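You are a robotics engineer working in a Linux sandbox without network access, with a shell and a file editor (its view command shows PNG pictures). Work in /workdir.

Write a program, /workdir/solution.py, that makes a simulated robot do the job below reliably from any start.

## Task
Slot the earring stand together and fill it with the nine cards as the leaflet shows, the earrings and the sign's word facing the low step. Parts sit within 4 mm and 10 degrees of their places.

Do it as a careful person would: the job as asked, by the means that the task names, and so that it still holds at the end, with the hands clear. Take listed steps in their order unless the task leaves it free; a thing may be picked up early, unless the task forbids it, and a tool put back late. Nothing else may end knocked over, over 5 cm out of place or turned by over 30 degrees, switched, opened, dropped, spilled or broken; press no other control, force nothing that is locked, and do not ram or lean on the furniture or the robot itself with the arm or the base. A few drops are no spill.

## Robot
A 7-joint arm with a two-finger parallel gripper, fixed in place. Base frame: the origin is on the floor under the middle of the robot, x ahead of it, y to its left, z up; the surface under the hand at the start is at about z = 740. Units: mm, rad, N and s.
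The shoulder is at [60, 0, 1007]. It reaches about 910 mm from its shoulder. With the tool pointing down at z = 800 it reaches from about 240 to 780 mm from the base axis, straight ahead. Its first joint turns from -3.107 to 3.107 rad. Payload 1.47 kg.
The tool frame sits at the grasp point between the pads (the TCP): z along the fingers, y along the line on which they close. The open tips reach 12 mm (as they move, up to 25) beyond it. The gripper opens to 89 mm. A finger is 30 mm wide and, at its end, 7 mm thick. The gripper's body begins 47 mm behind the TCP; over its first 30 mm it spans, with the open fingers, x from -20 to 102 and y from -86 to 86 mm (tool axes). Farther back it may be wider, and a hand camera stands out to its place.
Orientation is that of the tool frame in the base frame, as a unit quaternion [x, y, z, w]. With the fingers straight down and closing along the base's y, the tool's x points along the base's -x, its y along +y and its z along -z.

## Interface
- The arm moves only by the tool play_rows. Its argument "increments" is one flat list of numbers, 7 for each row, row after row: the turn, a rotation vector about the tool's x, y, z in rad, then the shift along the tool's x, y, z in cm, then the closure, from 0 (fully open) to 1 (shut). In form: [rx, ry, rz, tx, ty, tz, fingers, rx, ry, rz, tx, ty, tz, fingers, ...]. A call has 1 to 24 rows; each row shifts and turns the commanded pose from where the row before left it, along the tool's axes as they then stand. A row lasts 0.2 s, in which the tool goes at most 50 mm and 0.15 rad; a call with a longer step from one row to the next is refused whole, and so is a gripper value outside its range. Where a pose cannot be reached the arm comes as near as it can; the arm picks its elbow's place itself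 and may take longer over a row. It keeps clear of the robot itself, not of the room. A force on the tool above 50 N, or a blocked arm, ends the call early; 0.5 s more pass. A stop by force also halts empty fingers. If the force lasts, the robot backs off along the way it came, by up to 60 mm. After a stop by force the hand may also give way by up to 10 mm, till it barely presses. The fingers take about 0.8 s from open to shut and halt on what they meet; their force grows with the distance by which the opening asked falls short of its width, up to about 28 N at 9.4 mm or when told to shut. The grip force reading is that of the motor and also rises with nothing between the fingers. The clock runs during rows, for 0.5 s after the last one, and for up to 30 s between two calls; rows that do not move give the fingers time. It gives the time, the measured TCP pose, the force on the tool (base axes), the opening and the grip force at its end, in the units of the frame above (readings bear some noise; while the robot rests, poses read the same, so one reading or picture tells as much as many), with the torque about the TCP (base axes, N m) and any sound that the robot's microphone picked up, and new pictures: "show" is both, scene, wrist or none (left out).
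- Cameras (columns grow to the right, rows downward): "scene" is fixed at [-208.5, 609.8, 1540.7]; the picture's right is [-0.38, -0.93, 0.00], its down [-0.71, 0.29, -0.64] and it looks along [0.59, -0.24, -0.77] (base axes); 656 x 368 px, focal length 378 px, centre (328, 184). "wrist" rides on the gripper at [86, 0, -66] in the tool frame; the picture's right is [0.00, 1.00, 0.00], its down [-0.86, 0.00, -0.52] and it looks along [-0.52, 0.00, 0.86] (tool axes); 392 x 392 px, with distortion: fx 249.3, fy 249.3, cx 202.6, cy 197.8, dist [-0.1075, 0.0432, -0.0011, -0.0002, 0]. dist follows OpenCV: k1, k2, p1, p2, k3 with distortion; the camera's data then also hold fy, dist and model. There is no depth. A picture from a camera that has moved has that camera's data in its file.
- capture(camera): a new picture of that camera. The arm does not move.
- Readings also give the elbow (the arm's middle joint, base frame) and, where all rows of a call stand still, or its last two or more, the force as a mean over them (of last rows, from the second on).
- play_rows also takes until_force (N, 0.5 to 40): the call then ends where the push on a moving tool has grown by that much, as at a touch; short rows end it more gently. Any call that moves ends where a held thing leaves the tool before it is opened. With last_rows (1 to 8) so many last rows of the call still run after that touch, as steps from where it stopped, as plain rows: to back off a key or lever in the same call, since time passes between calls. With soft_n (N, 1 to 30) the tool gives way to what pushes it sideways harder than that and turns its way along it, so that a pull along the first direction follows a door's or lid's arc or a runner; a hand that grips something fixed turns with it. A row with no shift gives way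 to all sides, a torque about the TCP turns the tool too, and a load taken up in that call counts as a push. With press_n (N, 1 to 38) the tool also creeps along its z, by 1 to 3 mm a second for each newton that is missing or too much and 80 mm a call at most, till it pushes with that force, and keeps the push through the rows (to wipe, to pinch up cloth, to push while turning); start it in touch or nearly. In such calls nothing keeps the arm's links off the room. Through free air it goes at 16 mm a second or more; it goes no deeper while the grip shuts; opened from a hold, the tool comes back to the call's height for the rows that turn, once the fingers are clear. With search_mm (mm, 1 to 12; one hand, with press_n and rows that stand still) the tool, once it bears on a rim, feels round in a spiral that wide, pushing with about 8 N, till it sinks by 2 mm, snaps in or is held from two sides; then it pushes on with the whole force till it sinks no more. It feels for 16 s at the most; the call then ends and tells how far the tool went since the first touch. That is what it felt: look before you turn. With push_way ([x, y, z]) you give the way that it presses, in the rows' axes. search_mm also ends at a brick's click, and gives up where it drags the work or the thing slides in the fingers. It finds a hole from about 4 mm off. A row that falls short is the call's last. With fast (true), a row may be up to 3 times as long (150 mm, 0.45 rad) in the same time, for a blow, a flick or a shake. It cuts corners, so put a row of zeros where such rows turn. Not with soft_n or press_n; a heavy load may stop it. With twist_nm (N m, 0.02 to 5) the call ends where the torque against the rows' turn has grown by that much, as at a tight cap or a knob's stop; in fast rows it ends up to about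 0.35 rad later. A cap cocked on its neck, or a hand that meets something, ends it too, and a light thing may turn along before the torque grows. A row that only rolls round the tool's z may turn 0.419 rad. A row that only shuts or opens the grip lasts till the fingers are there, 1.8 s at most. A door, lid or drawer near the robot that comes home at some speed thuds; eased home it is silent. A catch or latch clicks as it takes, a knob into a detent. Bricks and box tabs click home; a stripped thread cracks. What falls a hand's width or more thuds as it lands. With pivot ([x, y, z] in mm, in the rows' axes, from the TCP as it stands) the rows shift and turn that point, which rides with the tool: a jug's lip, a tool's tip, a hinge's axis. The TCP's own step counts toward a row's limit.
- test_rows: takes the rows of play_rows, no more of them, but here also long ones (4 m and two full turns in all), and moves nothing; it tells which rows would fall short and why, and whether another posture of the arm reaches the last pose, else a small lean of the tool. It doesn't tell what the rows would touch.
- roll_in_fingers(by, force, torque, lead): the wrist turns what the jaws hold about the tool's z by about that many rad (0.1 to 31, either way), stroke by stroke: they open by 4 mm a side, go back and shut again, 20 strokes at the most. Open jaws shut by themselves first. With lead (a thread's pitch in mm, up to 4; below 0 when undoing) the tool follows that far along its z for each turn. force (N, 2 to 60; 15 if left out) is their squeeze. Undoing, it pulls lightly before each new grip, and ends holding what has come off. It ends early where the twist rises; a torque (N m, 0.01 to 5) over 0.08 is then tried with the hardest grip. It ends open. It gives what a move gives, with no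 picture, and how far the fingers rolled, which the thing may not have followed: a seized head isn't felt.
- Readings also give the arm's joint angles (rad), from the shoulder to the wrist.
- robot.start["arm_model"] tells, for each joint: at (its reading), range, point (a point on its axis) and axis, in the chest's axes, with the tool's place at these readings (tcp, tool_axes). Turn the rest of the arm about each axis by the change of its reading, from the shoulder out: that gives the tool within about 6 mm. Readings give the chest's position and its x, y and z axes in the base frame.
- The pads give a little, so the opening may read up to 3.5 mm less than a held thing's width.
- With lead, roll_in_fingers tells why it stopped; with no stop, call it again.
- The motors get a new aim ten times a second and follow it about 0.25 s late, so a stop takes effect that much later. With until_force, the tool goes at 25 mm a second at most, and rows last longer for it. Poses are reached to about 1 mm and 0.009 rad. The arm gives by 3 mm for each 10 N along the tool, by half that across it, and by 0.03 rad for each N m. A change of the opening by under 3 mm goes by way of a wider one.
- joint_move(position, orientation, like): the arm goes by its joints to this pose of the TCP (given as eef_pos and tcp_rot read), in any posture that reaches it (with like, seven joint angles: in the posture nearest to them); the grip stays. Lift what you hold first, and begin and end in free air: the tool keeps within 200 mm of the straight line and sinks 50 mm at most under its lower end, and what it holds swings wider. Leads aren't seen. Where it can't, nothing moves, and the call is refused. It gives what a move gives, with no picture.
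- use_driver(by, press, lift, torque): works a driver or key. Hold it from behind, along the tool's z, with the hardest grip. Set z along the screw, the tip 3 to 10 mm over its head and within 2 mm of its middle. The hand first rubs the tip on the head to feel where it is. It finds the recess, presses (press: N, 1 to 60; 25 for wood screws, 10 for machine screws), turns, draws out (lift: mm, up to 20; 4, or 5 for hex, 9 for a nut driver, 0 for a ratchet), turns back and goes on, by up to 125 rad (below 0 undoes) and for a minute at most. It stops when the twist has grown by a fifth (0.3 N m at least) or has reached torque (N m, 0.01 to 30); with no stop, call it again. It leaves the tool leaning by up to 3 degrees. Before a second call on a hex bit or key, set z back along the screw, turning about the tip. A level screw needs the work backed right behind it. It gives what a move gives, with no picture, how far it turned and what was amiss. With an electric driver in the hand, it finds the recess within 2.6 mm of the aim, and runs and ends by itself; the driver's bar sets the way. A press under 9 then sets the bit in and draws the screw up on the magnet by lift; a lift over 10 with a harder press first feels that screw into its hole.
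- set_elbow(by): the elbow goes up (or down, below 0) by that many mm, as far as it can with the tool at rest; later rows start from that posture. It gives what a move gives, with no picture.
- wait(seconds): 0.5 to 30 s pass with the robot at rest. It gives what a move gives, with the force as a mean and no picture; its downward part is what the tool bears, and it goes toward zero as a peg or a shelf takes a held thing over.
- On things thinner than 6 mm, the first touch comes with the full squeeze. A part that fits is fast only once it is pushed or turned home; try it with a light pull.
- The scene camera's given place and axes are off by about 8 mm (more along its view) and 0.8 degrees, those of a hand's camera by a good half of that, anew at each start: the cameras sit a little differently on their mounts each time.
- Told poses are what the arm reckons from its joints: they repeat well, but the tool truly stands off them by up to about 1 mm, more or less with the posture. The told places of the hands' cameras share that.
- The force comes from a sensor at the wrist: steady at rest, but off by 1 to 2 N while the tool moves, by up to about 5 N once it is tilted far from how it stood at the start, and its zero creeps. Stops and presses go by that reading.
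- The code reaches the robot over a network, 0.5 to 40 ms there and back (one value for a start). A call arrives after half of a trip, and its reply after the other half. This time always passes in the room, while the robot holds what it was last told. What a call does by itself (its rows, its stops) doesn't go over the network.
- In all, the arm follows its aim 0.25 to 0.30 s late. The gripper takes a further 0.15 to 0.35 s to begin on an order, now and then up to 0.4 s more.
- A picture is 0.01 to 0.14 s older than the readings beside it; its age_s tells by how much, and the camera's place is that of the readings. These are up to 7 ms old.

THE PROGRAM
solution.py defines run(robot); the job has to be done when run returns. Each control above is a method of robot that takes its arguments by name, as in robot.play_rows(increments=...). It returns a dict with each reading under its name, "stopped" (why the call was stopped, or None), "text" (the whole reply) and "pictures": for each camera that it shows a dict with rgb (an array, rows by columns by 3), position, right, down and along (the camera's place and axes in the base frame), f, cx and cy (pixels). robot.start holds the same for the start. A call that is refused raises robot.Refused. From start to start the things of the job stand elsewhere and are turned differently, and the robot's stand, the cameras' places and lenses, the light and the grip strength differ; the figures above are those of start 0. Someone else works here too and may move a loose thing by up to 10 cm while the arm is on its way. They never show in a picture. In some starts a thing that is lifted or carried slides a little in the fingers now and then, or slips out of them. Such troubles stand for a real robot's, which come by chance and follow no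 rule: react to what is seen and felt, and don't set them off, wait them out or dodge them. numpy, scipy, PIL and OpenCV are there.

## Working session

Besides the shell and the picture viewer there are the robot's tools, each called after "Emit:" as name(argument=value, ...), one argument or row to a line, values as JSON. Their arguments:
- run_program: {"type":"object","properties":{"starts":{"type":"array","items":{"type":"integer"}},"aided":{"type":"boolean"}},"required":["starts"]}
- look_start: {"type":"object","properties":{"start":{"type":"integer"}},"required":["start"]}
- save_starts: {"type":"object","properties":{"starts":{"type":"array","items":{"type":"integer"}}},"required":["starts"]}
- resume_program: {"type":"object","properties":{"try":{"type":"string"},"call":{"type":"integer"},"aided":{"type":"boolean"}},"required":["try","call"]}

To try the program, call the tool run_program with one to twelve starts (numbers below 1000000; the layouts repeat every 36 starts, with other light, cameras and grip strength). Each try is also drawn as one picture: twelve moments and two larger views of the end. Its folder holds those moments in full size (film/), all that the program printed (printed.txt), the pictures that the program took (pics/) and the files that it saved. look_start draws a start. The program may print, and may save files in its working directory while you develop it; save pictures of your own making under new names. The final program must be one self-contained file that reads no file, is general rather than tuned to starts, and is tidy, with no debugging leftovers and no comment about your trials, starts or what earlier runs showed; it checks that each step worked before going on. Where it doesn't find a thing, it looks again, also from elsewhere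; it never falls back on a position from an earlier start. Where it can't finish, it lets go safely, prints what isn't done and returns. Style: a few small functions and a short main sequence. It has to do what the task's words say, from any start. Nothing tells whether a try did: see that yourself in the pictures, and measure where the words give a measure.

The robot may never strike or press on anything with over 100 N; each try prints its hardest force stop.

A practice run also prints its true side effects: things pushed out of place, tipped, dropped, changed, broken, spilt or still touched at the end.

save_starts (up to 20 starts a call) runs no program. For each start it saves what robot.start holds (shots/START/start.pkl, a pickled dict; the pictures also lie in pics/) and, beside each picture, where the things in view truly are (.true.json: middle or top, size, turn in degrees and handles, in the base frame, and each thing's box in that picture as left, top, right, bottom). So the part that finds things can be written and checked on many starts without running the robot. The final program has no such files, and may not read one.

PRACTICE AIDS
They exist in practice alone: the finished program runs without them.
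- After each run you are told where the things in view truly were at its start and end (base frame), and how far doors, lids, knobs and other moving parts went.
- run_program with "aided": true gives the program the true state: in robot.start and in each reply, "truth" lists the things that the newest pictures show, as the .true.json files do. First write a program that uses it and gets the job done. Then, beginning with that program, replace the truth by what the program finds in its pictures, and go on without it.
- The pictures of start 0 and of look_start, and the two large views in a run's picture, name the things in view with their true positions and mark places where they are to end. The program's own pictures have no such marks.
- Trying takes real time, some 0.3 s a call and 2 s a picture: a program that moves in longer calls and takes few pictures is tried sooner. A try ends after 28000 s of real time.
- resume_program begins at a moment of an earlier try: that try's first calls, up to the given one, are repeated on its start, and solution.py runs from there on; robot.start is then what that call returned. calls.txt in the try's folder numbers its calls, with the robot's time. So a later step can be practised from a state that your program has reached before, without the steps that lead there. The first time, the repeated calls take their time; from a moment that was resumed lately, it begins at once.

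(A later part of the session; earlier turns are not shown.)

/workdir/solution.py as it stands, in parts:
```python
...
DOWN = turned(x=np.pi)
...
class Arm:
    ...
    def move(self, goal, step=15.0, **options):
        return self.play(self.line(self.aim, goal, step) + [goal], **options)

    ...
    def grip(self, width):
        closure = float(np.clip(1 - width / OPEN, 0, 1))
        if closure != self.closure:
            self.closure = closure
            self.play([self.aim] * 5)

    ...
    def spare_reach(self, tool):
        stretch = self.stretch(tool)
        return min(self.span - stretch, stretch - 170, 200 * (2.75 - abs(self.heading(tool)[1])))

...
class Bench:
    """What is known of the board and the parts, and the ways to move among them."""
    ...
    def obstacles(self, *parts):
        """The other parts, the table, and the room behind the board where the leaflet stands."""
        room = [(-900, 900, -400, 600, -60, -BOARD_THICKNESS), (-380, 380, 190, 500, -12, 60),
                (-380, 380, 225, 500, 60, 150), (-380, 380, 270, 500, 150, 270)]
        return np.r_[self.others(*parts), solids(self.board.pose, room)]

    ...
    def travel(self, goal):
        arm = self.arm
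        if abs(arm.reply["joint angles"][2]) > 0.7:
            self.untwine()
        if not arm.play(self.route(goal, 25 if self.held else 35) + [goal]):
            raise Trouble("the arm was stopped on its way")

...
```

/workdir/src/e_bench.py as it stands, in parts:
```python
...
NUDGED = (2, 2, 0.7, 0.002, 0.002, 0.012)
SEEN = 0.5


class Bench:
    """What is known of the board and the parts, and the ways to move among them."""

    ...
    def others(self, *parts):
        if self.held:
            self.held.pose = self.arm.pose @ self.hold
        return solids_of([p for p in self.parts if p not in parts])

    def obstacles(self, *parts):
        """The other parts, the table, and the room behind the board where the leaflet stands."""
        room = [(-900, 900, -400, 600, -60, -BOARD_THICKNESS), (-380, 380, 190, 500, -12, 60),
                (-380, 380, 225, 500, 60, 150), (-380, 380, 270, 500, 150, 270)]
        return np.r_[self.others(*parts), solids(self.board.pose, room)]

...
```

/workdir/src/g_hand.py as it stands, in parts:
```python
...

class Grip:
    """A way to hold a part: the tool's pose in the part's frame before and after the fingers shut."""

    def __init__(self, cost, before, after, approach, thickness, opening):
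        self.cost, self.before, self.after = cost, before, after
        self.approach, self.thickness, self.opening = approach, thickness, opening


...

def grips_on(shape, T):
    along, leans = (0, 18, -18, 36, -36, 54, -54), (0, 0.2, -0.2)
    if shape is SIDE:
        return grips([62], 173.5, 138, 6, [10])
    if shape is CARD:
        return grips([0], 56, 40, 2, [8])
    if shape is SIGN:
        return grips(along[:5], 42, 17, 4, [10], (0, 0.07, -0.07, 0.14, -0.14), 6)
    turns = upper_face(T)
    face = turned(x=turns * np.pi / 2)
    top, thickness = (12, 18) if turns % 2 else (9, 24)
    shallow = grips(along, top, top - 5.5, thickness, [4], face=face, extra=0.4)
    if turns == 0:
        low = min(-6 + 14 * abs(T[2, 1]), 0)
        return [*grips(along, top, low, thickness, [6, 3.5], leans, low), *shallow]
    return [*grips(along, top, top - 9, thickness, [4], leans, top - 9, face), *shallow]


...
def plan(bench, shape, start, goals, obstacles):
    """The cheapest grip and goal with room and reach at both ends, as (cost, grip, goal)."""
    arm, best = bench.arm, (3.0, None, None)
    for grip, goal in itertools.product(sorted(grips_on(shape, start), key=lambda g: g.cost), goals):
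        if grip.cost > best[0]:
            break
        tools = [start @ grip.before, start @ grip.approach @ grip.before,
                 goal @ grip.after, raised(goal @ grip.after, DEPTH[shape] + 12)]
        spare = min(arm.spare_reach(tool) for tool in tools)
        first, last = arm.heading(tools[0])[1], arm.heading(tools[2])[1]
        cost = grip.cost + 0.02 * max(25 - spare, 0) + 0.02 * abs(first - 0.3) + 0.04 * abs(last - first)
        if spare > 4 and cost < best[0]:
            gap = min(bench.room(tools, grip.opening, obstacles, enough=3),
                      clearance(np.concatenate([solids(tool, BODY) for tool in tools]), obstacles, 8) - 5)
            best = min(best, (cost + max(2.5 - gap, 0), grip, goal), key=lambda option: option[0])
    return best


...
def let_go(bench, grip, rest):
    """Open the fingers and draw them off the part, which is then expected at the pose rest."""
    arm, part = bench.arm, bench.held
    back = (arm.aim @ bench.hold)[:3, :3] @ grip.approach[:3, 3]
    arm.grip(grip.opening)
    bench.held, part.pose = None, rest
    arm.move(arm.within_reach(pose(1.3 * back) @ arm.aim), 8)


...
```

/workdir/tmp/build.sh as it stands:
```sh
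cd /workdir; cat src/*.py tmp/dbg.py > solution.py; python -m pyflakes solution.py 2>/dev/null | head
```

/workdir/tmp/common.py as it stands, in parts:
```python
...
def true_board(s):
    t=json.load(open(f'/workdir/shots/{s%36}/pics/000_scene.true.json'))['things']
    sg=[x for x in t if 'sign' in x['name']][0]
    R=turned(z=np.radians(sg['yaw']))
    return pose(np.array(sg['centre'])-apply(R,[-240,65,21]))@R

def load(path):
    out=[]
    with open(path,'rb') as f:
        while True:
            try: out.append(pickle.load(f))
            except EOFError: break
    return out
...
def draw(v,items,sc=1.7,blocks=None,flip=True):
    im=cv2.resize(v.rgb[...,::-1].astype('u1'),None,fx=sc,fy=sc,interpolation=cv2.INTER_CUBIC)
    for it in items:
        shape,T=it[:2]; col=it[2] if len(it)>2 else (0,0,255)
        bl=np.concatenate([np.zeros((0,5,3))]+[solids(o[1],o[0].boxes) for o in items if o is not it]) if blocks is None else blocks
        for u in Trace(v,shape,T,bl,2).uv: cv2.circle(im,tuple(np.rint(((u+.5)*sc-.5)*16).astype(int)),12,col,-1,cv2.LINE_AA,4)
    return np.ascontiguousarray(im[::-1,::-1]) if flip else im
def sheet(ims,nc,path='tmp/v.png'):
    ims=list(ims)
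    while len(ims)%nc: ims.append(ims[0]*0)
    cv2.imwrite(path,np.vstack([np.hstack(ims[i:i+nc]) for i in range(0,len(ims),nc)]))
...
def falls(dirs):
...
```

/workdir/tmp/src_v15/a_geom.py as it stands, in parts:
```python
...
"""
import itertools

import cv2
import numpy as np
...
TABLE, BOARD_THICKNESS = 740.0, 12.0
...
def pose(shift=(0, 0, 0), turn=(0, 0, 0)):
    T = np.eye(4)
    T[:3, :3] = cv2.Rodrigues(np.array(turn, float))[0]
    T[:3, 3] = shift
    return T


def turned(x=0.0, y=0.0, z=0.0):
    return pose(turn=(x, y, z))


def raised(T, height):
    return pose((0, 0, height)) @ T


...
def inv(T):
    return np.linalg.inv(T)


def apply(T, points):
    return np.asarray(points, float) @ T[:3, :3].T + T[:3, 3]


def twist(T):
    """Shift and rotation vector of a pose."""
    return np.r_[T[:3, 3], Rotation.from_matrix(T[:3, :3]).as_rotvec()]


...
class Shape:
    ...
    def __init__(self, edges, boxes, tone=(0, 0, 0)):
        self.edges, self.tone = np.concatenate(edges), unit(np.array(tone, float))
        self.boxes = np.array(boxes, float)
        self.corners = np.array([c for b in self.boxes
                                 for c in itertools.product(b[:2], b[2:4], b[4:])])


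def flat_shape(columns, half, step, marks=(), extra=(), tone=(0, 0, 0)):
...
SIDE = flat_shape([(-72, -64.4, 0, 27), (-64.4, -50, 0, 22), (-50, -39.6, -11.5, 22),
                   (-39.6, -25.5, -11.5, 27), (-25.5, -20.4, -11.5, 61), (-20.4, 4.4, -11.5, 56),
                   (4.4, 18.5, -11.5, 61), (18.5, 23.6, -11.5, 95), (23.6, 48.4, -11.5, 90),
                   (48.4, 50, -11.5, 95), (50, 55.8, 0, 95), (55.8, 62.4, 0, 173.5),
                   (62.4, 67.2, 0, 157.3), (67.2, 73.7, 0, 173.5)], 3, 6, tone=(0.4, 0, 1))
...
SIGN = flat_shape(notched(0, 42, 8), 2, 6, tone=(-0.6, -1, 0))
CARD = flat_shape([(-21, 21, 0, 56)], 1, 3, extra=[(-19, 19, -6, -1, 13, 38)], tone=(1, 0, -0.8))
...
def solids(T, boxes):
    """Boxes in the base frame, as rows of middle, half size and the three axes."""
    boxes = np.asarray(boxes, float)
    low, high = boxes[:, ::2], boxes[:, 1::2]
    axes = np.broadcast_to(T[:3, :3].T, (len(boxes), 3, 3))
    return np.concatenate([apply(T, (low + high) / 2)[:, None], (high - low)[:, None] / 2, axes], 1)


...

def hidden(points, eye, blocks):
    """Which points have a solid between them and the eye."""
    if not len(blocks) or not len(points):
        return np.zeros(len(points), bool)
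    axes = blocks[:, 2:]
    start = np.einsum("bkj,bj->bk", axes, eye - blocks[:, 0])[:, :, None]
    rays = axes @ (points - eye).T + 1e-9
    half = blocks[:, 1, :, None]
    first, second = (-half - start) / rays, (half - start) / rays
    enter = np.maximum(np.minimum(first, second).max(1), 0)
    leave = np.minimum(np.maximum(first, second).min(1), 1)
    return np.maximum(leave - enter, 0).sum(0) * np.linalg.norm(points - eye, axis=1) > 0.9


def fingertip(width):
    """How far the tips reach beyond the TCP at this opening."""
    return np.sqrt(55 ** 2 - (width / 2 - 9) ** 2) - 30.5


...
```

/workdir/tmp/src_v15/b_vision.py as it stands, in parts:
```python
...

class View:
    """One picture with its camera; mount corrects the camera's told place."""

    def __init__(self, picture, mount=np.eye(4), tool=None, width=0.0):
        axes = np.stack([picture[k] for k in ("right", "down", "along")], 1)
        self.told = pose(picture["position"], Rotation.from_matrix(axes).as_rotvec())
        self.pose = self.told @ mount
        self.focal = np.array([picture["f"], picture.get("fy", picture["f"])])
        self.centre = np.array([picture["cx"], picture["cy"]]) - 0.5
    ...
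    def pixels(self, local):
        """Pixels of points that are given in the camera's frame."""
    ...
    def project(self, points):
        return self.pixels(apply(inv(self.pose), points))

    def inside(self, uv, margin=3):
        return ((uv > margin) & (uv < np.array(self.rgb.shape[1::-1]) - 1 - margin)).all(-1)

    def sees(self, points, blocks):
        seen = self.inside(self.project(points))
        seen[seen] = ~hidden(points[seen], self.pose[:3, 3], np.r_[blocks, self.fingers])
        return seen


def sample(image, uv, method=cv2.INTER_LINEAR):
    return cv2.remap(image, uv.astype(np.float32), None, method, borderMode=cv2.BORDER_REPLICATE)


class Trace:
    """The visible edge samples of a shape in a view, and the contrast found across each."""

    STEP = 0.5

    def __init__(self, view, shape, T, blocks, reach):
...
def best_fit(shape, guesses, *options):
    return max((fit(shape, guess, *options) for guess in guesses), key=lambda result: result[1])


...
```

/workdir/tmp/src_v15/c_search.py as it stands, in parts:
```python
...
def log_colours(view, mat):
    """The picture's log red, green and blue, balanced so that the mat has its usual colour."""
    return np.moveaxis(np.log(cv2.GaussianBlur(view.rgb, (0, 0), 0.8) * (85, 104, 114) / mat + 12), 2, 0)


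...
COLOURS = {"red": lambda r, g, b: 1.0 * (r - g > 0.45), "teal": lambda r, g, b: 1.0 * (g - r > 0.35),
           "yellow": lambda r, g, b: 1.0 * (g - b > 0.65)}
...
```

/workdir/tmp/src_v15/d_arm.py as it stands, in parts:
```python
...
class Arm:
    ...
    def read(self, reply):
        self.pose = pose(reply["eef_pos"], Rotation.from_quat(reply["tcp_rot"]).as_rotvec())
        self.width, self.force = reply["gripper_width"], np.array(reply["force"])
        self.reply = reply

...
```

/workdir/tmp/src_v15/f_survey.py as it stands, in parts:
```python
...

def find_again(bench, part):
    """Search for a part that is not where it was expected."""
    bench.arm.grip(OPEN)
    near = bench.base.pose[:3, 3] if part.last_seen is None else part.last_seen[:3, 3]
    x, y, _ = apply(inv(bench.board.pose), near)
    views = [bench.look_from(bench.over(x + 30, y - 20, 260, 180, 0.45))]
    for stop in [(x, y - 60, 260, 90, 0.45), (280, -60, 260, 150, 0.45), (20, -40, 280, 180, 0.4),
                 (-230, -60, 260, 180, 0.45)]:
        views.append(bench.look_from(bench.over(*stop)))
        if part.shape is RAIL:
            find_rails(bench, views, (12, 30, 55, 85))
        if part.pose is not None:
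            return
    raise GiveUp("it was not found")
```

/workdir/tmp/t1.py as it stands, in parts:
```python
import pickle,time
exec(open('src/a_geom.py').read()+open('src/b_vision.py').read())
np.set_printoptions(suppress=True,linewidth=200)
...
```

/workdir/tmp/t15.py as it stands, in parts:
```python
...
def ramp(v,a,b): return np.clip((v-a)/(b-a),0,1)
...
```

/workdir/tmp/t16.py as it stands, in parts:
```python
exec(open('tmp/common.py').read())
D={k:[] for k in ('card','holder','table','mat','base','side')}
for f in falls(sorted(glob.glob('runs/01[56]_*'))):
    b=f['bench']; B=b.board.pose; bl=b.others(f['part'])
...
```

View /workdir/tmp/v.png

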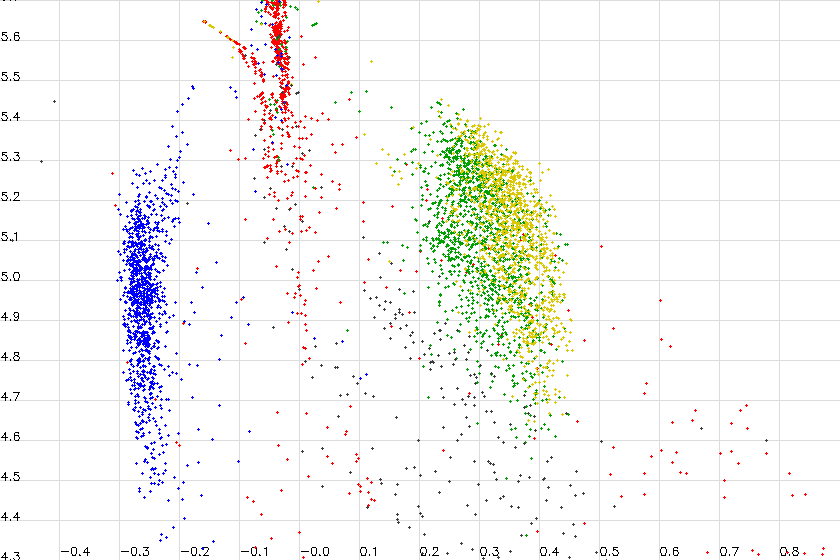

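```bash
cd /workdir && python - <<'E'
p='src/a_geom.py'; s=open(p).read()
a=s.index('def hidden('); b=s.index('def fingertip')
s=s[:a]+'''def crossings(points, eye, blocks):
    """Where the lines from the eye (0) to the points (1) enter and leave each solid."""
    axes = blocks[:, 2:]
    start = np.einsum("bkj,bj->bk", axes, eye - blocks[:, 0])[:, :, None]
    rays = axes @ (points - eye).T + 1e-9
    half = blocks[:, 1, :, None]
    first, second = (-half - start) / rays, (half - start) / rays
    return np.maximum(np.minimum(first, second).max(1), 0), np.minimum(np.maximum(first, second).min(1), 1)


def hidden(points, eye, blocks):
    """Which points have a solid between them and the eye."""
    enter, leave = crossings(points, eye, blocks)
    return np.maximum(leave - enter, 0).sum(0) * np.linalg.norm(points - eye, axis=1) > 0.9


'''+s[b:]
s=s.replace('''                                 for c in itertools.product(b[:2], b[2:4], b[4:])])
''','''                                 for c in itertools.product(b[:2], b[2:4], b[4:])])
        self.middle = self.edges[:, 0].mean(0)
''')
open(p,'w').write(s)
p='src/b_vision.py'; s=open(p).read()
s=s.replace('''        return seen

''','''        return seen

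    def depths(self, blocks):
        """How far ahead the nearest solid is at each pixel, up to FAR."""
        size = self.rgb.shape[1::-1]
        uv = np.dstack(np.meshgrid(*(np.arange(0.5, n, 2) for n in size)))
        rays = cv2.undistortPoints((uv.reshape(-1, 1, 2) - self.centre) / self.focal, np.eye(3), self.dist)[:, 0]
        enter, leave = crossings(apply(self.pose, FAR * np.c_[rays, np.ones(len(rays))]), self.pose[:3, 3], blocks)
        depth = FAR * np.where(leave > enter, enter, 1).min(0, initial=1)
        return cv2.resize(depth.reshape(uv.shape[:2]).astype(np.float32), size, interpolation=cv2.INTER_NEAREST)

''')
s=s.replace('''class View:''','''FAR = 2000.0


class View:''')
open(p,'w').write(s)
p='src/c_search.py'; s=open(p).read()
s+='''def ramp(value, low, high):
    return np.clip((value - low) / (high - low), 0, 1)


def white(r, g, b):
    plain = ramp(b, 4.7, 4.9) * ramp(abs(r - b + 0.02), 0.16, 0.12)
    earrings = sum(colour(r, g, b) for colour in COLOURS.values()) * (np.maximum(r, g) > 4.7)
    return cv2.medianBlur(np.clip(plain + earrings, 0, 1).astype(np.float32), 5)


def birch(r, g, b):
    return ramp(g - b, 0.06, 0.13) * ramp(r - g - 0.45 * (g - b), 0.08, 0.03)


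def green(r, g, b):
    plain = ramp(g - r, 0.1, 0.2) * ramp(2 * g - r - b, 0.13, 0.2)
    return cv2.morphologyEx(cv2.medianBlur(plain.astype(np.float32), 3), cv2.MORPH_CLOSE, np.ones((7, 7)))


def face_points(shape, count):
    """Points spread over a flat shape, from its middle."""
    low, high = shape.corners.min(0), shape.corners.max(0)
    shares = np.c_[(np.arange(count) + 0.5) / count, np.zeros(count), (np.arange(count) * 0.618 + 0.3) % 1]
    points = (low + shares * (high - low)) * (1, 0, 1)
    within = ((points[:, None] >= shape.boxes[:, ::2]) & (points[:, None] <= shape.boxes[:, 1::2])).all(2)
    return points[within.any(1)] - shape.middle


def coverage(points, middles, turns, sights):
    """How much of the sought colour, less all else, a flat shape covers at each of many poses."""
    axes, total = turns.as_matrix(), 0
    for view, wanted, depths in sights:
        local = apply(inv(view.pose), middles[:, None] + points @ axes.transpose(0, 2, 1))
        uv, ahead = view.pixels(local), np.maximum(local[..., 2], 50)
        area = np.abs(np.sum((middles - view.pose[:3, 3]) * axes[..., 1], 1))[:, None] / ahead ** 2
        seen = view.inside(uv) & (ahead < sample(depths, uv, cv2.INTER_NEAREST) + 2)
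        total = total + np.mean(sample(wanted, uv) * seen * area, 1)
    return total


def cover(shape, sights, seed):
    """Breed poses of a flat shape toward the one that covers the sought colour best.

    A sight is a view, its pixels' worth (-1 to 1), and the depths of the known things.
    """
    random, count = np.random.default_rng(seed), 6000
    eye = np.mean([view.pose[:3, 3] for view, _, _ in sights], 0)
    middles = random.uniform((*eye[:2] - 350, TABLE), (*eye[:2] + 350, TABLE + 150), (30, 20000, 3))
    votes = 0
    for view, wanted, depths in sights:
        local = apply(inv(view.pose), middles)
        uv = view.pixels(local)
        votes = votes + sample(cv2.blur(wanted, (15, 15)), uv) * view.inside(uv) * (local[..., 2] < sample(depths, uv))
    middles = middles.reshape(-1, 3)[np.argsort(-votes.ravel())[random.integers(0, 400, count)]]
    turns = Rotation.from_quat(random.normal(size=(count, 4)))
    size = np.ptp(shape.corners, axis=0)
    levers = np.array([size[2], max(size), size[0]]) / 3
    for step in np.geomspace(10, 0.5, 24):
        merit = coverage(face_points(shape, 90 if step > 3 else 300), middles, turns, sights)
        best = np.resize(np.argsort(-merit)[:int(20 + 10 * step)], 1200)
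        moves = random.normal(size=(2, 1200, 3)) * step * np.linspace(0, 1, 1200)[:, None] ** 0.5
        middles, turns = middles[best] + moves[0], turns[best] * Rotation.from_rotvec(moves[1] / levers)
    return pose(middles[0], turns[0].as_rotvec()) @ pose(-shape.middle)


'''
open(p,'w').write(s)
p='src/f_survey.py'; s=open(p).read()
s=s.replace('''def find_again(''','''TINTS = {CARD: white, SIDE: birch, SIGN: green}


def sight(bench, part, view):
    """A view with the worth of its pixels in the search for a part, and the depths of what is known."""
    board = bench.board.pose
    ground = (-354, 354, -174, 124, -12, 0.1) if part.shape is SIDE else (-900, 900, -222, 175, -20, -11.9)
    alike = [other for other in bench.parts if other.shape is part.shape]
    depths = view.depths(np.r_[bench.others(part), solids(board, ROOM[:1]), view.fingers])
    unlike = view.depths(np.r_[bench.others(*alike, *[bench.board] * (part.shape is SIDE)), solids(board, [ground])])
    telling = cv2.erode(np.float32((unlike <= depths) & (depths < FAR)), np.ones((5, 5)))
    tint = TINTS[part.shape](*log_colours(view, bench.mat))
    return view, np.minimum(2 * tint - 1, telling).astype(np.float32), depths


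def spot(bench, part, views):
    """The pose at which the pictures show a fallen flat part, and how well."""
    shape, sights = part.shape, [sight(bench, part, view) for view in views]
    guesses = [cover(shape, sights, seed) for seed in range(3)]
    size = np.ptp(shape.corners, axis=0)
    sigma = (2, 2, 2, 3 / size[2], 3 / max(size), 3 / size[0])
    return best_fit(shape, guesses, views, bench.others(part), sigma, shape.middle)


def find_again(''')
open(p,'w').write(s)
p='src/e_bench.py'; s=open(p).read()
s=s.replace('''        """The other parts, the table, and the room behind the board where the leaflet stands."""
        room = [(-900, 900, -400, 600, -60, -BOARD_THICKNESS), (-380, 380, 190, 500, -12, 60),
                (-380, 380, 225, 500, 60, 150), (-380, 380, 270, 500, 150, 270)]
        return np.r_[self.others(*parts), solids(self.board.pose, room)]''','''        return np.r_[self.others(*parts), solids(self.board.pose, ROOM)]''')
s=s.replace('''SEEN = 0.5
''','''SEEN = 0.5
# The table, and the room behind the board where the leaflet stands.
ROOM = [(-900, 900, -400, 600, -60, -BOARD_THICKNESS), (-380, 380, 190, 500, -12, 60),
        (-380, 380, 225, 500, 60, 150), (-380, 380, 270, 500, 150, 270)]
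''')
open(p,'w').write(s)
E
cat > tmp/t17.py <<'E'
exec(open('tmp/common.py').read())
from multiprocessing import Pool
def job(d):
    out=[]; known={}
    for f in falls([d]):
        b,p=f['bench'],f['part']; row=f"{f['tag']} {p.name:12s}"
        for q in b.parts:
            if q.name in known: q.pose=known[q.name]
        for vs in (f['far'],f['near']):
            t=time.process_time(); T,s=spot(b,p,vs); c=apply(T,(p.shape.corners.min(0)+p.shape.corners.max(0))/2*[1,0,1])
            row+=f" | {s:.2f} {(c-f['centre']).round(1)} tilt {np.degrees(np.arccos(T[2,2])):.0f}/{f['tilt']:.0f} {time.process_time()-t:.1f}s"
        known[p.name]=T
        v=vs[0]; im=draw(v,[(p.shape,T)],2,b.others(p),False); u=v.project([f['centre']])[0]*2; w=320 if p.shape is CARD else 600
        im=cv2.resize(cv2.getRectSubPix(im,(w,w),tuple(map(float,u))),(230,230),interpolation=cv2.INTER_AREA); cv2.putText(im,f['tag'],(3,14),0,0.5,(0,255,0),1)
        out.append((row,im,f['tag'],T))
    return out
with Pool(os.cpu_count()) as P: R=sum(P.map(job,sorted(glob.glob('runs/01[56]_*'))),[])
for r in R: print(r[0])
pickle.dump({r[2]:r[3] for r in R},open('tmp/fallen.pkl','wb'))
sheet([r[1] for r in R],7)
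E
nproc; OMP_NUM_THREADS=1 OPENBLAS_NUM_THREADS=1 python tmp/t17.py
```

```text
2
44:101 yellow disc  | 0.88 [-0.6  0.2  4.8] tilt 86/90 5.2s | 0.78 [-0.3  0.8  3.8] tilt 90/90 8.2s
44:126 teal disc    | 0.82 [-0.4  1.   7.5] tilt 99/90 5.1s | 0.83 [0.  0.6 3.7] tilt 91/90 7.5s
44:188 teal drop    | 0.87 [-0.   0.4  4.1] tilt 83/101 4.7s | 0.77 [0.4 0.6 3. ] tilt 101/101 7.0s
44:253 yellow bar   | 0.87 [-1.1 -0.2  4.7] tilt 109/112 4.5s | 0.84 [-0.9 -0.1  4.1] tilt 69/112 7.1s
44:275 sign         | 0.43 [-0.   1.3  0.1] tilt 90/90 5.0s | 0.47 [-0.3  1.   0.4] tilt 91/90 8.1s
46:103 yellow disc  | 0.71 [ 1.6  0.6 11.6] tilt 80/104 4.7s | 0.72 [ 0.9 -0.8  3.9] tilt 76/104 7.0s
46:142 red disc     | 0.78 [ 2.3  1.  -0.1] tilt 126/51 5.1s | 0.74 [ 2.6  1.  -0.6] tilt 129/51 7.3s
46:178 yellow drop  | 0.66 [ -3.5 -10.7 -16. ] tilt 116/90 4.5s | 0.55 [-2.1 -1.1 -8.3] tilt 91/90 6.7s
46:217 teal bar     | 0.78 [2.5 2.7 3.9] tilt 60/55 4.5s | 0.68 [1.7 1.2 4. ] tilt 125/55 6.5s
46:274 sign         | 0.00 [-367.2  144.5   73.8] tilt 98/0 4.6s | 0.00 [ 281.1 -337.5   76.7] tilt 109/0 7.0s
48:126 teal disc    | 0.74 [ 4.2  4.  -0.4] tilt 132/41 5.3s | 0.65 [ 4.6  3.5 -1.2] tilt 133/41 7.5s
48:152 red disc     | 0.85 [0.5 0.4 5. ] tilt 109/111 4.8s | 0.77 [0.1 0.1 4.3] tilt 112/111 7.1s
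48:179 red drop     | 0.81 [2.4 1.8 4.8] tilt 118/61 5.0s | 0.71 [2.2 1.6 3.4] tilt 118/61 6.6s
48:206 yellow drop  | 0.86 [2.4 2.3 1.2] tilt 96/86 4.3s | 0.70 [2.6 2.4 0.2] tilt 85/86 6.8s
48:288 sign         | 0.42 [1.8 1.6 0.8] tilt 114/116 4.5s | 0.48 [1.4 1.  1.3] tilt 116/116 7.1s
57:147 red drop     | 0.87 [-0.1 -1.1  5.8] tilt 50/130 4.7s | 0.86 [ 0.1 -1.2  3.5] tilt 130/130 6.8s
57:170 yellow drop  | 0.67 [-0.7 -2.2 11.1] tilt 55/101 4.7s | 0.48 [10.8  9.2 16.8] tilt 157/101 6.9s
57:207 teal bar     | 0.46 [19.4  8.9 27.3] tilt 94/16 4.9s | 0.39 [ 314.  -323.    41.4] tilt 88/16 6.8s
57:231 red bar      | 0.88 [ 1.2  1.5 -0.1] tilt 88/90 5.3s | 0.78 [ 2.   1.2 -1.8] tilt 90/90 7.6s
57:270 sign         | 0.35 [ 47.7 -22.5 -27.9] tilt 165/0 5.4s | 0.41 [1.9 0.2 7.6] tilt 180/0 7.2s
58:33 left side    | 0.17 [ 63.5 -79.2  38. ] tilt 45/89 2.5s | 0.70 [ 0.3 -0.7  0.7] tilt 89/89 4.0s
59:110 left side    | 0.08 [-399.6  123.2  -86.6] tilt 129/83 2.7s | 0.66 [ 0.1 -1.6  0.7] tilt 83/83 4.3s
60:55 left side    | 0.25 [  8.7  -8.4 -22.3] tilt 101/90 2.7s | 0.70 [-0.7 -1.4  0.5] tilt 90/90 4.2s
61:50 right side   | 0.41 [ 5.8 -1.6 -4.3] tilt 19/10 2.9s | 0.62 [0.2 1.2 0.7] tilt 10/10 4.1s
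62:50 right side   | 0.69 [ 1.4 -0.4  1.3] tilt 90/90 2.9s | 0.67 [ 1.  -0.3  0.8] tilt 90/90 4.4s
63:33 left side    | 0.74 [-0.9 -0.3  1. ] tilt 89/90 3.0s | 0.76 [-1.2  0.9  0.5] tilt 90/90 4.0s
```

View /workdir/tmp/v.png

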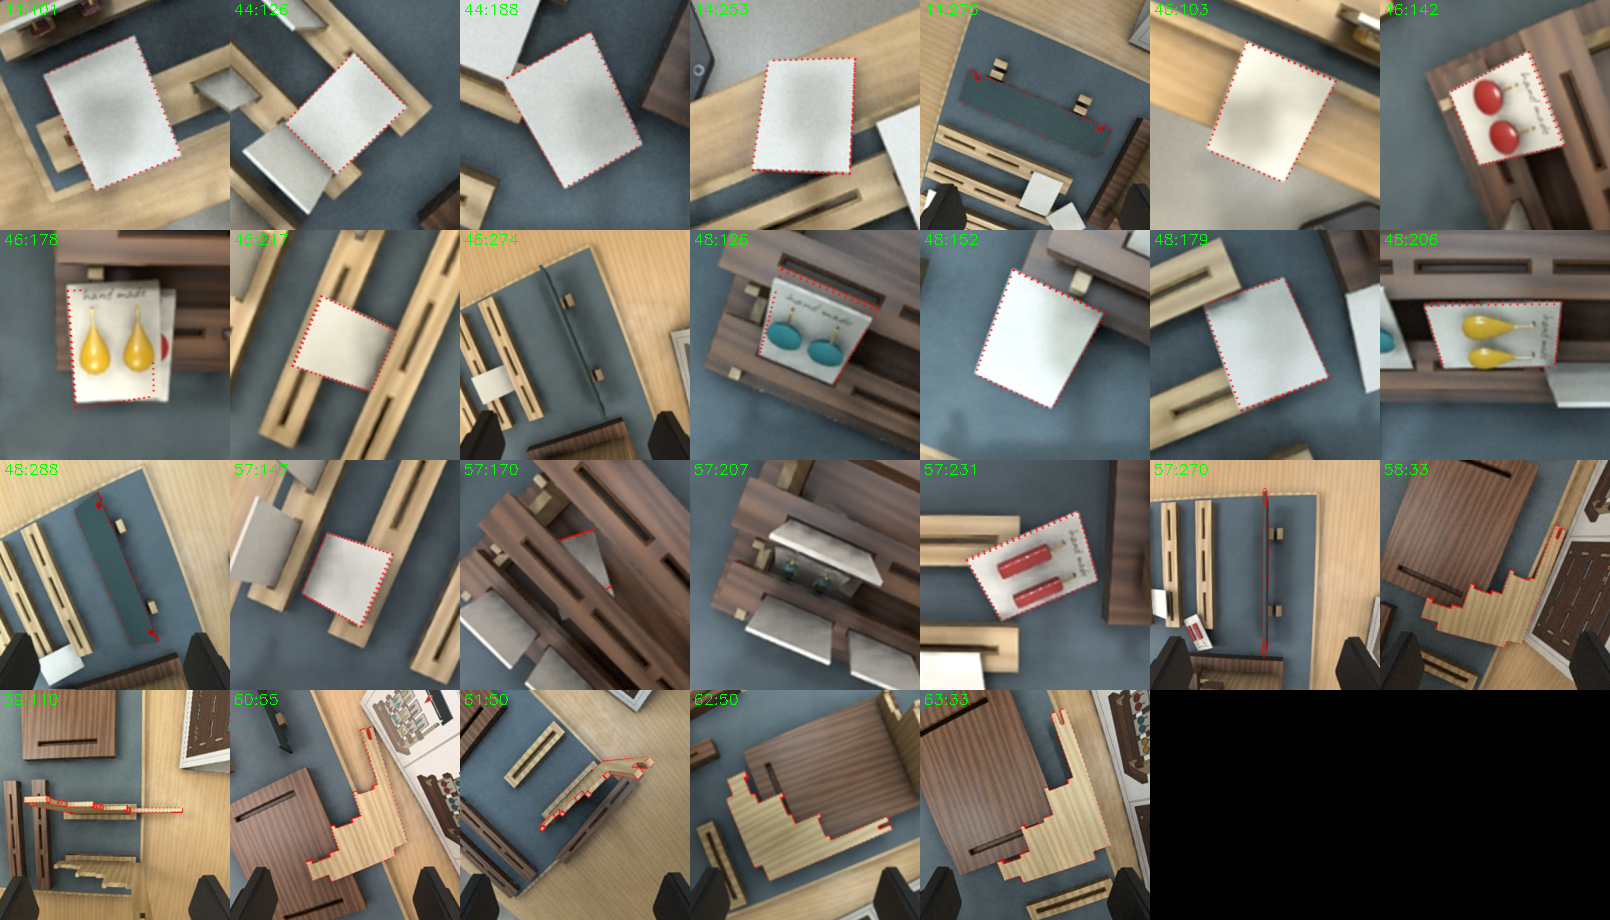

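```bash
cd /workdir && python - <<'E'
p='src/g_hand.py'; s=open(p).read()
a=s.index('class Grip:'); b=s.index('def grips_on')
s=s[:a]+'''@dataclass
class Grip:
    """A way to hold a part. Its poses are the tool's in the part's frame, as the part lies."""
    cost: float
    above: np.ndarray
    path: list
    held: np.ndarray
    thickness: float
    opening: float
    release: float


def grips(spots, top, low, thickness, gaps, leans=(0,), hinge=0.0, face=np.eye(4), extra=0.0):
    """Grips from above at spots along x, with the fingers from the height top down to low."""
    pitches = (0, 0.15, -0.15, 0.3, -0.3, 0.45, -0.45, 0.6, -0.6)
    for x, side, pitch, lean, gap in itertools.product(spots, (0, np.pi), pitches, leans, gaps):
        corner = 16 * abs(np.sin(pitch))
        tool = pose((x, 0, low + corner), (0, 0, side)) @ DOWN @ turned(y=pitch) @ pose((0, 0, -fingertip(thickness)))
        leaning = pose((0, 0, hinge), (lean, 0, 0)) @ pose((0, 0, -hinge)) @ tool
        cost = extra + abs(x - spots[0]) / 60 + abs(pitch - 0.04) + 4 * abs(lean) + 0.3 * (gap != gaps[0])
        if top - low - corner > 4:
            yield Grip(cost, face @ raised(leaning, top - low + 15), [face @ leaning], face @ tool,
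                       thickness, thickness + 2 * gap, thickness + 2 * gap)


'''+s[b:]
open(p,'w').write(s)
p='src/a_geom.py'; s=open(p).read()
s=s.replace('import itertools\n','import itertools\nfrom dataclasses import dataclass, replace\n')
open(p,'w').write(s)
p='src/g_hand.py'; s=open(p).read()
s=s.replace('grip.approach @ grip.before','grip.above').replace('grip.before','grip.path[0]').replace('grip.after','grip.held')
s=s.replace("grip.approach[:3, 3]","(grip.above - grip.path[0])[:3, 3]")
open(p,'w').write(s)
E
cat > tmp/resume.py <<'E'
# usage: resume.py tag script  -> builds solution.py that restores the bench state of that moment
import sys,glob,pickle,base64
s,n=sys.argv[1].split(':'); f=sorted(glob.glob(f'runs/*_start{s}/state_{n}_*.pkl'))[0]
st=pickle.load(open(f,'rb')); st['name']=f.split(f'state_{n}_')[1][:-4].replace('_',' ')
F=pickle.load(open('tmp/fallen.pkl','rb')); st['fallen']={}
for g in glob.glob(f.split('state_')[0]+'state_*'):
    k,nm=g.split('state_')[1][:-4].split('_',1)
    if int(k)<=int(n) and f'{s}:{k}' in F: st['fallen'][nm.replace('_',' ')]=F[f'{s}:{k}']
src=''.join(open(x).read() for x in sorted(glob.glob('src/*.py')))
src+=f'''
import pickle as _pk, base64 as _b64
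def restore(robot):
    st = _pk.loads(_b64.b64decode({base64.b64encode(pickle.dumps(st))!r}))
    robot.start = dict(robot.start); robot.start.setdefault('arm_model', {pickle.load(open(f.split('state_')[0]+'log.pkl','rb'))[2]['arm_model']!r})
    b = Bench(robot); b.arm.mount, b.mat, b.arm.closure = st['mount'], st['mat'], st['closure']
    for p, (T, seated, last) in zip(b.parts, st['parts']): p.pose, p.seated, p.last_seen = st['fallen'].get(p.name, T), seated, last if last is not None else T if p.name == st['name'] else None
    return b, [p for p in b.parts if p.name == st['name']][0]
'''+open(sys.argv[2]).read()+open('tmp/dbg.py').read()
open('solution.py','w').write(src); print(f.split('/')[1],n,st['name'])
E
cat > tmp/x4.py <<'E'
def run(robot):
    bench, part = restore(robot); arm = bench.arm
    B = bench.board.pose
    def truth():
        t = [t for t in robot.capture(camera='wrist')['truth'] if part.name in t['name']]
        return t and (apply(inv(B), t[0]['centre']).round(), t[0]['yaw'], t[0]['tilt'])
    T = part.pose; L = part.shape.corners[:, 2].max(); t = 2 * part.shape.boxes[0][3]
    if T[:3, 2] @ B[:3, 1] > 0: T = T @ pose((0, 0, L), (np.pi, 0, 0))
    if T[2, 1] < 0: T = T @ turned(z=np.pi)
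    print('pose', twist(inv(B) @ T).round(2), 'edge', apply(inv(B) @ T, (0, -t / 2, L)).round(1))
    slope, bite, w = SLOPE, BITE, 34
    best = None
    for side in (0, np.pi):
        tool = T @ pose((0, -t / 2, L + 2), (-slope, 0, 0)) @ pose((0, w / 2, -bite), (0, 0, side)) @ DOWN @ pose((0, 0, -fingertip(w)))
        c = (min(arm.spare_reach(tool), 20) + bench.room([tool], w, bench.obstacles(part)), tool); print(side, arm.spare_reach(tool), bench.room([tool], w, bench.obstacles(part)))
        best = c if best is None or c[0] > best[0] else best
    tool = best[1]
    arm.grip(w); bench.travel(tool @ pose((0, 0, -25))); print(truth())
    arm.move(tool @ pose((0, 0, EXTRA)), 2, until_force=2); print('down', twist(inv(tool) @ arm.pose).round(1), arm.force, truth())
    tool = raised(arm.pose, 0.3)
    E0 = apply(T, (0, 0, L + 2))
    for a in np.linspace(0, slope, 9):
        E = apply(T @ turned(x=-a), (0, 0, L - 2 - PUSH * a))
        arm.move(pose(E - E0) @ tool, 3, until_force=4); print(round(a, 2), arm.force, truth())
    arm.move(arm.aim @ pose((0, 0, 14 - bite)), 3); print('deeper', truth())
    arm.move(pose((T @ turned(x=-slope))[:3, 1] * -(w - t) / 2) @ arm.aim, 3); print('centre', truth())
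    arm.grip(0); print('shut', arm.width, arm.force, truth())
    arm.move(raised(arm.aim, 20), 4); print('up', truth(), apply(inv(B), arm.pose[:3, 3]).round())
SLOPE, BITE, EXTRA, PUSH = 1.0, 8, 0, 4
E
python tmp/resume.py 44:101 tmp/x4.py
```

```text
015_start44 101 yellow disc
```

Emit:
resume_program(
  try="015_start44",
  call=101,
  aided=true,
)

```text
start 44: the program ran to its end; ended at 240 s after 31 calls; force stops 0; side effects: none; picture: runs/017_start44/film.png
truly, at the start (base frame, mm): stepped side middle [504.0, 370.0, 847.0], turned -45.0 degrees; stepped side middle [568.0, 306.0, 847.0], turned -45.0 degrees; slotted rail middle [385.0, 187.0, 761.0], turned -45.0 degrees; red disc earring card middle [77.0, 579.0, 786.0], turned -45.0 degrees; teal disc earring card middle [160.0, 574.0, 786.0], turned -45.0 degrees; yellow disc earring card middle [-5.0, 584.0, 786.0], turned -45.0 degrees; slotted rail middle [424.0, 226.0, 761.0], turned -45.0 degrees; teal drop earring card middle [72.0, 662.0, 786.0], turned -45.0 degrees; yellow drop earring card middle [82.0, 496.0, 786.0], turned -45.0 degrees; red drop earring card middle [121.0, 535.0, 786.0], turned -45.0 degrees; slotted rail middle [462.0, 264.0, 761.0], turned -45.0 degrees; yellow bar earring card middle [38.0, 540.0, 786.0], turned -45.0 degrees; red bar earring card middle [33.0, 623.0, 786.0], turned -45.0 degrees; teal bar earring card middle [116.0, 618.0, 786.0], turned -45.0 degrees; earrings sign middle [202.0, 689.0, 773.0], turned -45.0 degrees; earring stand board middle [308.0, 456.0, 753.0], turned -45.0 degrees
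truly, at the end (base frame, mm): stepped side middle [265.0, 534.0, 851.0], turned -45.0 degrees; stepped side middle [386.0, 414.0, 851.0], turned -45.0 degrees; slotted rail middle [350.0, 499.0, 863.0], turned -45.0 degrees; red disc earring card middle [76.0, 578.0, 785.0], turned -45.0 degrees; teal disc earring card middle [159.0, 574.0, 785.0], turned -45.0 degrees; yellow disc earring card middle [14.0, 599.0, 766.0], turned -45.0 degrees; slotted rail middle [320.0, 468.0, 829.0], turned -45.0 degrees; teal drop earring card middle [71.0, 661.0, 785.0], turned -45.0 degrees; yellow drop earring card middle [81.0, 495.0, 785.0], turned -45.0 degrees; red drop earring card middle [120.0, 534.0, 785.0], turned -45.0 degrees; slotted rail middle [288.0, 437.0, 795.0], turned -45.0 degrees; yellow bar earring card middle [37.0, 539.0, 785.0], turned -45.0 degrees; red bar earring card middle [32.0, 622.0, 785.0], turned -45.0 degrees; teal bar earring card middle [115.0, 617.0, 785.0], turned -45.0 degrees; earrings sign middle [202.0, 689.0, 773.0], turned -45.0 degrees; earring stand board middle [308.0, 456.0, 753.0], turned -45.0 degrees
pose [-310.1  -119.12   19.68    1.57   -0.      0.  ] edge [-310.  -175.1   18.7]
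0 53.383609083444306 8.087666759327643
3.141592653589793 214.31690408337346 8.087666759327645
(array([-309., -148.,   16.]), -45.0, 90)
down [-0.7 -0.7  0.3 -0.   0.   0. ] [ 0.8 -0.1  0.2] (array([-309., -148.,   16.]), -45.0, 90)
0.0 [ 0.8 -0.2  0.3] (array([-309., -145.,   16.]), -45.0, 90)
0.12 [0.4 0.1 0. ] (array([-309., -144.,   18.]), -45.0, 80)
0.25 [ 0.7 -0.2  0. ] (array([-309., -143.,   19.]), -45.0, 70)
0.38 [0.8 0.2 0.2] (array([-309., -141.,   18.]), -45.0, 61)
0.5 [0.9 0.  0. ] (array([-308., -132.,   13.]), -45.0, 56)
0.62 [ 0.6 -0.1  0.1] (array([-308., -132.,   13.]), -45.0, 56)
0.75 [ 0.8 -0.1  0.2] (array([-308., -132.,   13.]), -45.0, 56)
0.88 [ 0.8 -0.1 -0.2] (array([-308., -132.,   13.]), -45.0, 56)
1.0 [ 0.9 -0.2 -0.1] (array([-308., -132.,   13.]), -45.0, 56)
deeper (array([-308., -132.,   13.]), -45.0, 56)
centre (array([-308., -132.,   13.]), -45.0, 56)
shut 0.0 [0.8 0.1 0.2] (array([-308., -132.,   13.]), -45.0, 56)
up (array([-308., -132.,   13.]), -45.0, 56) [-309. -151.   89.]
```

```bash
cd /workdir && sed -e 's/^SLOPE.*/SLOPE, BITE, EXTRA, PUSH = 1.0, 5, 0, 4/' -e 's/if T\[:3, 2\] @ B\[:3, 1\] > 0/if T[2, 2] < 0/' tmp/x4.py > tmp/x4b.py; python tmp/resume.py 48:152 tmp/x4b.py; python - <<'E'
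exec(open('tmp/common.py').read())
F=pickle.load(open('tmp/fallen.pkl','rb'))
for f in falls(sorted(glob.glob('runs/015_*'))):
    T=inv(f['bench'].board.pose)@F[f['tag']]
    if f['part'].shape is CARD: print(f['tag'],apply(T,[(-21,0,0),(21,0,0),(21,0,56),(-21,0,56)]).round().astype(int).tolist())
E
```

```text
015_start48 152 red disc
44:101 [[-289, -175, 20], [-331, -175, 20], [-331, -119, 20], [-289, -119, 20]]
44:126 [[-165, -94, 15], [-207, -94, 15], [-207, -38, 14], [-165, -38, 14]]
44:188 [[-167, -92, 17], [-141, -60, 11], [-99, -95, 1], [-125, -128, 7]]
44:253 [[-296, -206, -4], [-258, -223, -12], [-234, -177, 8], [-272, -160, 16]]
46:103 [[-262, -229, -11], [-304, -229, -11], [-303, -175, 3], [-261, -175, 3]]
46:142 [[-90, -20, 88], [-48, -20, 88], [-48, -63, 53], [-90, -63, 53]]
46:178 [[-56, -85, 47], [-95, -87, 62], [-98, -31, 60], [-59, -29, 46]]
46:217 [[-207, -99, 33], [-249, -99, 33], [-249, -53, 1], [-207, -53, 1]]
48:126 [[-33, -12, 88], [-75, -13, 88], [-76, -54, 50], [-34, -54, 50]]
48:152 [[-113, -74, 22], [-71, -76, 22], [-74, -128, 1], [-115, -126, 2]]
48:179 [[-134, -104, 27], [-176, -102, 31], [-176, -53, 5], [-134, -55, 1]]
48:206 [[-21, -23, 79], [-19, -53, 50], [37, -52, 54], [34, -22, 84]]
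57:147 [[-211, -90, 37], [-169, -90, 37], [-169, -133, 1], [-211, -133, 1]]
57:170 [[-64, 3, 63], [-26, -14, 63], [-17, 6, 11], [-56, 23, 11]]
57:207 [[393, -66, 65], [400, -66, 107], [393, -10, 108], [386, -10, 67]]
57:231 [[-128, -26, 22], [-113, -59, 1], [-164, -82, 1], [-179, -49, 22]]
```

```bash
cd /workdir && ls runs | tail -3 && tail -c 300 tmp/x4b.py && grep -n "T\[2, 2\] < 0" solution.py | head
```

```text
016_start62
016_start63
017_start44
rm.move(pose((T @ turned(x=-slope))[:3, 1] * -(w - t) / 2) @ arm.aim, 3); print('centre', truth())
    arm.grip(0); print('shut', arm.width, arm.force, truth())
    arm.move(raised(arm.aim, 20), 4); print('up', truth(), apply(inv(B), arm.pose[:3, 3]).round())
SLOPE, BITE, EXTRA, PUSH = 1.0, 5, 0, 4
1352:    if T[2, 2] < 0: T = T @ pose((0, 0, L), (np.pi, 0, 0))
```

```bash
cd /workdir && sed -e 's/^SLOPE.*/SLOPE, BITE, EXTRA, PUSH = 1.15, -2, 2, 5/' -e 's/BITE, 34/BITE, 40/' tmp/x4.py > tmp/x4b.py; python tmp/resume.py 44:275 tmp/x4b.py
```

```text
015_start44 275 sign
```

Emit:
resume_program(
  try="015_start44",
  call=275,
  aided=true,
)

```text
start 44: the program ran to its end; ended at 585 s after 31 calls; force stops 0; side effects: none; picture: runs/018_start44/film.png
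truly, at the start (base frame, mm): stepped side middle [504.0, 370.0, 847.0], turned -45.0 degrees; stepped side middle [568.0, 306.0, 847.0], turned -45.0 degrees; slotted rail middle [385.0, 187.0, 761.0], turned -45.0 degrees; red disc earring card middle [77.0, 579.0, 786.0], turned -45.0 degrees; teal disc earring card middle [160.0, 574.0, 786.0], turned -45.0 degrees; yellow disc earring card middle [-5.0, 584.0, 786.0], turned -45.0 degrees; slotted rail middle [424.0, 226.0, 761.0], turned -45.0 degrees; teal drop earring card middle [72.0, 662.0, 786.0], turned -45.0 degrees; yellow drop earring card middle [82.0, 496.0, 786.0], turned -45.0 degrees; red drop earring card middle [121.0, 535.0, 786.0], turned -45.0 degrees; slotted rail middle [462.0, 264.0, 761.0], turned -45.0 degrees; yellow bar earring card middle [38.0, 540.0, 786.0], turned -45.0 degrees; red bar earring card middle [33.0, 623.0, 786.0], turned -45.0 degrees; teal bar earring card middle [116.0, 618.0, 786.0], turned -45.0 degrees; earrings sign middle [202.0, 689.0, 773.0], turned -45.0 degrees; earring stand board middle [308.0, 456.0, 753.0], turned -45.0 degrees
truly, at the end (base frame, mm): stepped side middle [265.0, 534.0, 851.0], turned -45.0 degrees; stepped side middle [386.0, 414.0, 851.0], turned -45.0 degrees; slotted rail middle [350.0, 500.0, 863.0], turned -45.0 degrees; red disc earring card middle [246.0, 471.0, 823.0], turned -45.0 degrees; teal disc earring card middle [148.0, 560.0, 764.0], turned -45.0 degrees; yellow disc earring card middle [2.0, 589.0, 769.0], turned -45.0 degrees; slotted rail middle [320.0, 468.0, 829.0], turned -45.0 degrees; teal drop earring card middle [164.0, 502.0, 759.0], turned 6.0 degrees; yellow drop earring card middle [315.0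, 463.0, 857.0], turned -45.0 degrees; red drop earring card middle [353.0, 426.0, 857.0], turned -45.0 degrees; slotted rail middle [288.0, 437.0, 795.0], turned -45.0 degrees; yellow bar earring card middle [3.0, 527.0, 751.0], turned -69.0 degrees; red bar earring card middle [346.0, 495.0, 891.0], turned -45.0 degrees; teal bar earring card middle [384.0, 457.0, 891.0], turned -45.0 degrees; earrings sign middle [181.0, 661.0, 754.0], turned -45.0 degrees; earring stand board middle [308.0, 456.0, 753.0], turned -45.0 degrees
pose [-234.51   51.44    1.71    1.59    0.      0.  ] edge [-234.4    9.5   -1.2]
0 112.65221801912944 -2.462701753651073
3.141592653589793 142.9136613151328 -2.4627017536510714
(array([-234.,   30.,    1.]), -45.0, 90)
down [ 0.  -0.4 -1.5  0.   0.   0. ] [0.7 0.4 0.2] (array([-234.,   30.,    1.]), -45.0, 90)
0.0 [0.7 0.2 0.1] (array([-234.,   30.,    1.]), -45.0, 90)
0.14 [0.6 0.2 0.2] (array([-234.,   30.,    1.]), -45.0, 90)
0.29 [0.6 0.1 0.1] (array([-234.,   30.,    1.]), -45.0, 90)
0.43 [0.7 0.3 0.3] (array([-234.,   30.,    1.]), -45.0, 90)
0.57 [0.6 0.4 0.2] (array([-234.,   30.,    1.]), -45.0, 90)
0.72 [0.5 0.1 0. ] (array([-234.,   30.,    1.]), -45.0, 90)
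0.86 [0.5 0.1 0.1] (array([-234.,   30.,    1.]), -45.0, 90)
1.01 [0.3 0.1 0.2] (array([-234.,   30.,    1.]), -45.0, 90)
1.15 [0.5 0.1 0.3] (array([-234.,   30.,    1.]), -45.0, 90)
deeper (array([-234.,   30.,    1.]), -45.0, 90)
centre (array([-234.,   30.,    1.]), -45.0, 90)
shut 0.0 [0.5 0.3 0.1] (array([-234.,   30.,    1.]), -45.0, 90)
up (array([-234.,   30.,    1.]), -45.0, 90) [-235.   33.   61.]
```

```bash
cd /workdir && python - <<'E'
exec(open('tmp/common.py').read())
L=load('runs/018_start44/log.pkl')
for n,k,r in L[:9]:
    if 'eef_pos' in r: print(n,r['gripper_width'],apply(inv(true_board(44)),r['eef_pos']).round(1),r.get('stopped'))
E
sed -i -e 's/L - 2 - PUSH \* a/L - 7 - PUSH * a/' tmp/x4b.py; python tmp/resume.py 44:275 tmp/x4b.py
```

```text
start 0.0 [-203.5   48.2  292.8] None
play_rows 40.0 [-203.5   48.2  293. ] None
play_rows 40.0 [-236.     4.2   53.6] None
play_rows 40.0 [-236.    14.1   32.5] stopped in row 14: the force on the tool changed by as much as was asked; the commanded pose now lies on the row's line, as far along as the tool got
play_rows 40.0 [-236.7   18.2   32.9] None
play_rows 40.0 [-235.    19.    38.8] None
015_start44 275 sign
```

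Emit:
resume_program(
  try="015_start44",
  call=275,
  aided=true,
)

```text
start 44: the program ran to its end; ended at 586 s after 31 calls; force stops 0; side effects: stand sign is still touched; picture: runs/019_start44/film.png
truly, at the start (base frame, mm): stepped side middle [504.0, 370.0, 847.0], turned -45.0 degrees; stepped side middle [568.0, 306.0, 847.0], turned -45.0 degrees; slotted rail middle [385.0, 187.0, 761.0], turned -45.0 degrees; red disc earring card middle [77.0, 579.0, 786.0], turned -45.0 degrees; teal disc earring card middle [160.0, 574.0, 786.0], turned -45.0 degrees; yellow disc earring card middle [-5.0, 584.0, 786.0], turned -45.0 degrees; slotted rail middle [424.0, 226.0, 761.0], turned -45.0 degrees; teal drop earring card middle [72.0, 662.0, 786.0], turned -45.0 degrees; yellow drop earring card middle [82.0, 496.0, 786.0], turned -45.0 degrees; red drop earring card middle [121.0, 535.0, 786.0], turned -45.0 degrees; slotted rail middle [462.0, 264.0, 761.0], turned -45.0 degrees; yellow bar earring card middle [38.0, 540.0, 786.0], turned -45.0 degrees; red bar earring card middle [33.0, 623.0, 786.0], turned -45.0 degrees; teal bar earring card middle [116.0, 618.0, 786.0], turned -45.0 degrees; earrings sign middle [202.0, 689.0, 773.0], turned -45.0 degrees; earring stand board middle [308.0, 456.0, 753.0], turned -45.0 degrees
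truly, at the end (base frame, mm): stepped side middle [270.0, 540.0, 851.0], turned -46.0 degrees; stepped side middle [389.0, 418.0, 851.0], turned -46.0 degrees; slotted rail middle [354.0, 504.0, 863.0], turned -46.0 degrees; red disc earring card middle [250.0, 477.0, 823.0], turned -46.0 degrees; teal disc earring card middle [153.0, 567.0, 764.0], turned -46.0 degrees; yellow disc earring card middle [7.0, 599.0, 769.0], turned -46.0 degrees; slotted rail middle [323.0, 473.0, 829.0], turned -46.0 degrees; teal drop earring card middle [169.0, 509.0, 759.0], turned 6.0 degrees; yellow drop earring card middle [319.0, 468.0, 857.0], turned -46.0 degrees; red drop earring card middle [356.0, 430.0, 857.0], turned -46.0 degrees; slotted rail middle [292.0, 443.0, 795.0], turned -46.0 degrees; yellow bar earring card middle [1.0, 527.0, 746.0], turned -68.0 degrees; red bar earring card middle [350.0, 500.0, 891.0], turned -46.0 degrees; teal bar earring card middle [388.0, 461.0, 891.0], turned -46.0 degrees; earrings sign middle [189.0, 671.0, 754.0], turned -46.0 degrees; earring stand board middle [311.0, 462.0, 753.0], turned -46.0 degrees
pose [-234.51   51.44    1.71    1.59    0.      0.  ] edge [-234.4    9.5   -1.2]
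0 112.65221801912944 -2.462701753651073
3.141592653589793 142.9136613151328 -2.4627017536510714
(array([-234.,   30.,    1.]), -45.0, 90)
down [ 0.5 -0.1 -1.4  0.  -0.  -0. ] [0.6 0.3 0.2] (array([-234.,   30.,    1.]), -45.0, 90)
0.0 [ 0.1 -0.4  0.1] (array([-234.,   33.,    1.]), -45.0, 90)
0.14 [-0.3 -0.9  0.3] (array([-234.,   33.,    3.]), -45.0, 86)
0.29 [-0.4 -1.7  0.5] (array([-234.,   33.,    4.]), -45.0, 81)
0.43 [-1.3 -2.5  0.8] (array([-234.,   33.,    6.]), -45.0, 77)
0.57 [-1.3 -2.8  0.6] (array([-234.,   33.,    6.]), -45.0, 77)
0.72 [-1.4 -2.7  1. ] (array([-234.,   33.,    5.]), -45.0, 78)
0.86 [-1.3 -2.2  0.6] (array([-234.,   33.,    5.]), -45.0, 78)
1.01 [-1.7 -2.   0.9] (array([-234.,   33.,    5.]), -45.0, 78)
1.15 [-1.5 -1.4  0.5] (array([-234.,   33.,    5.]), -45.0, 80)
deeper (array([-235.,   38.,    1.]), -45.0, 90)
centre (array([-235.,   38.,    1.]), -46.0, 90)
shut 0.0 [-4.3 -6.3 10.5] (array([-235.,   43.,    1.]), -46.0, 90)
up (array([-235.,   43.,    1.]), -46.0, 89) [-235.   11.   25.]
```

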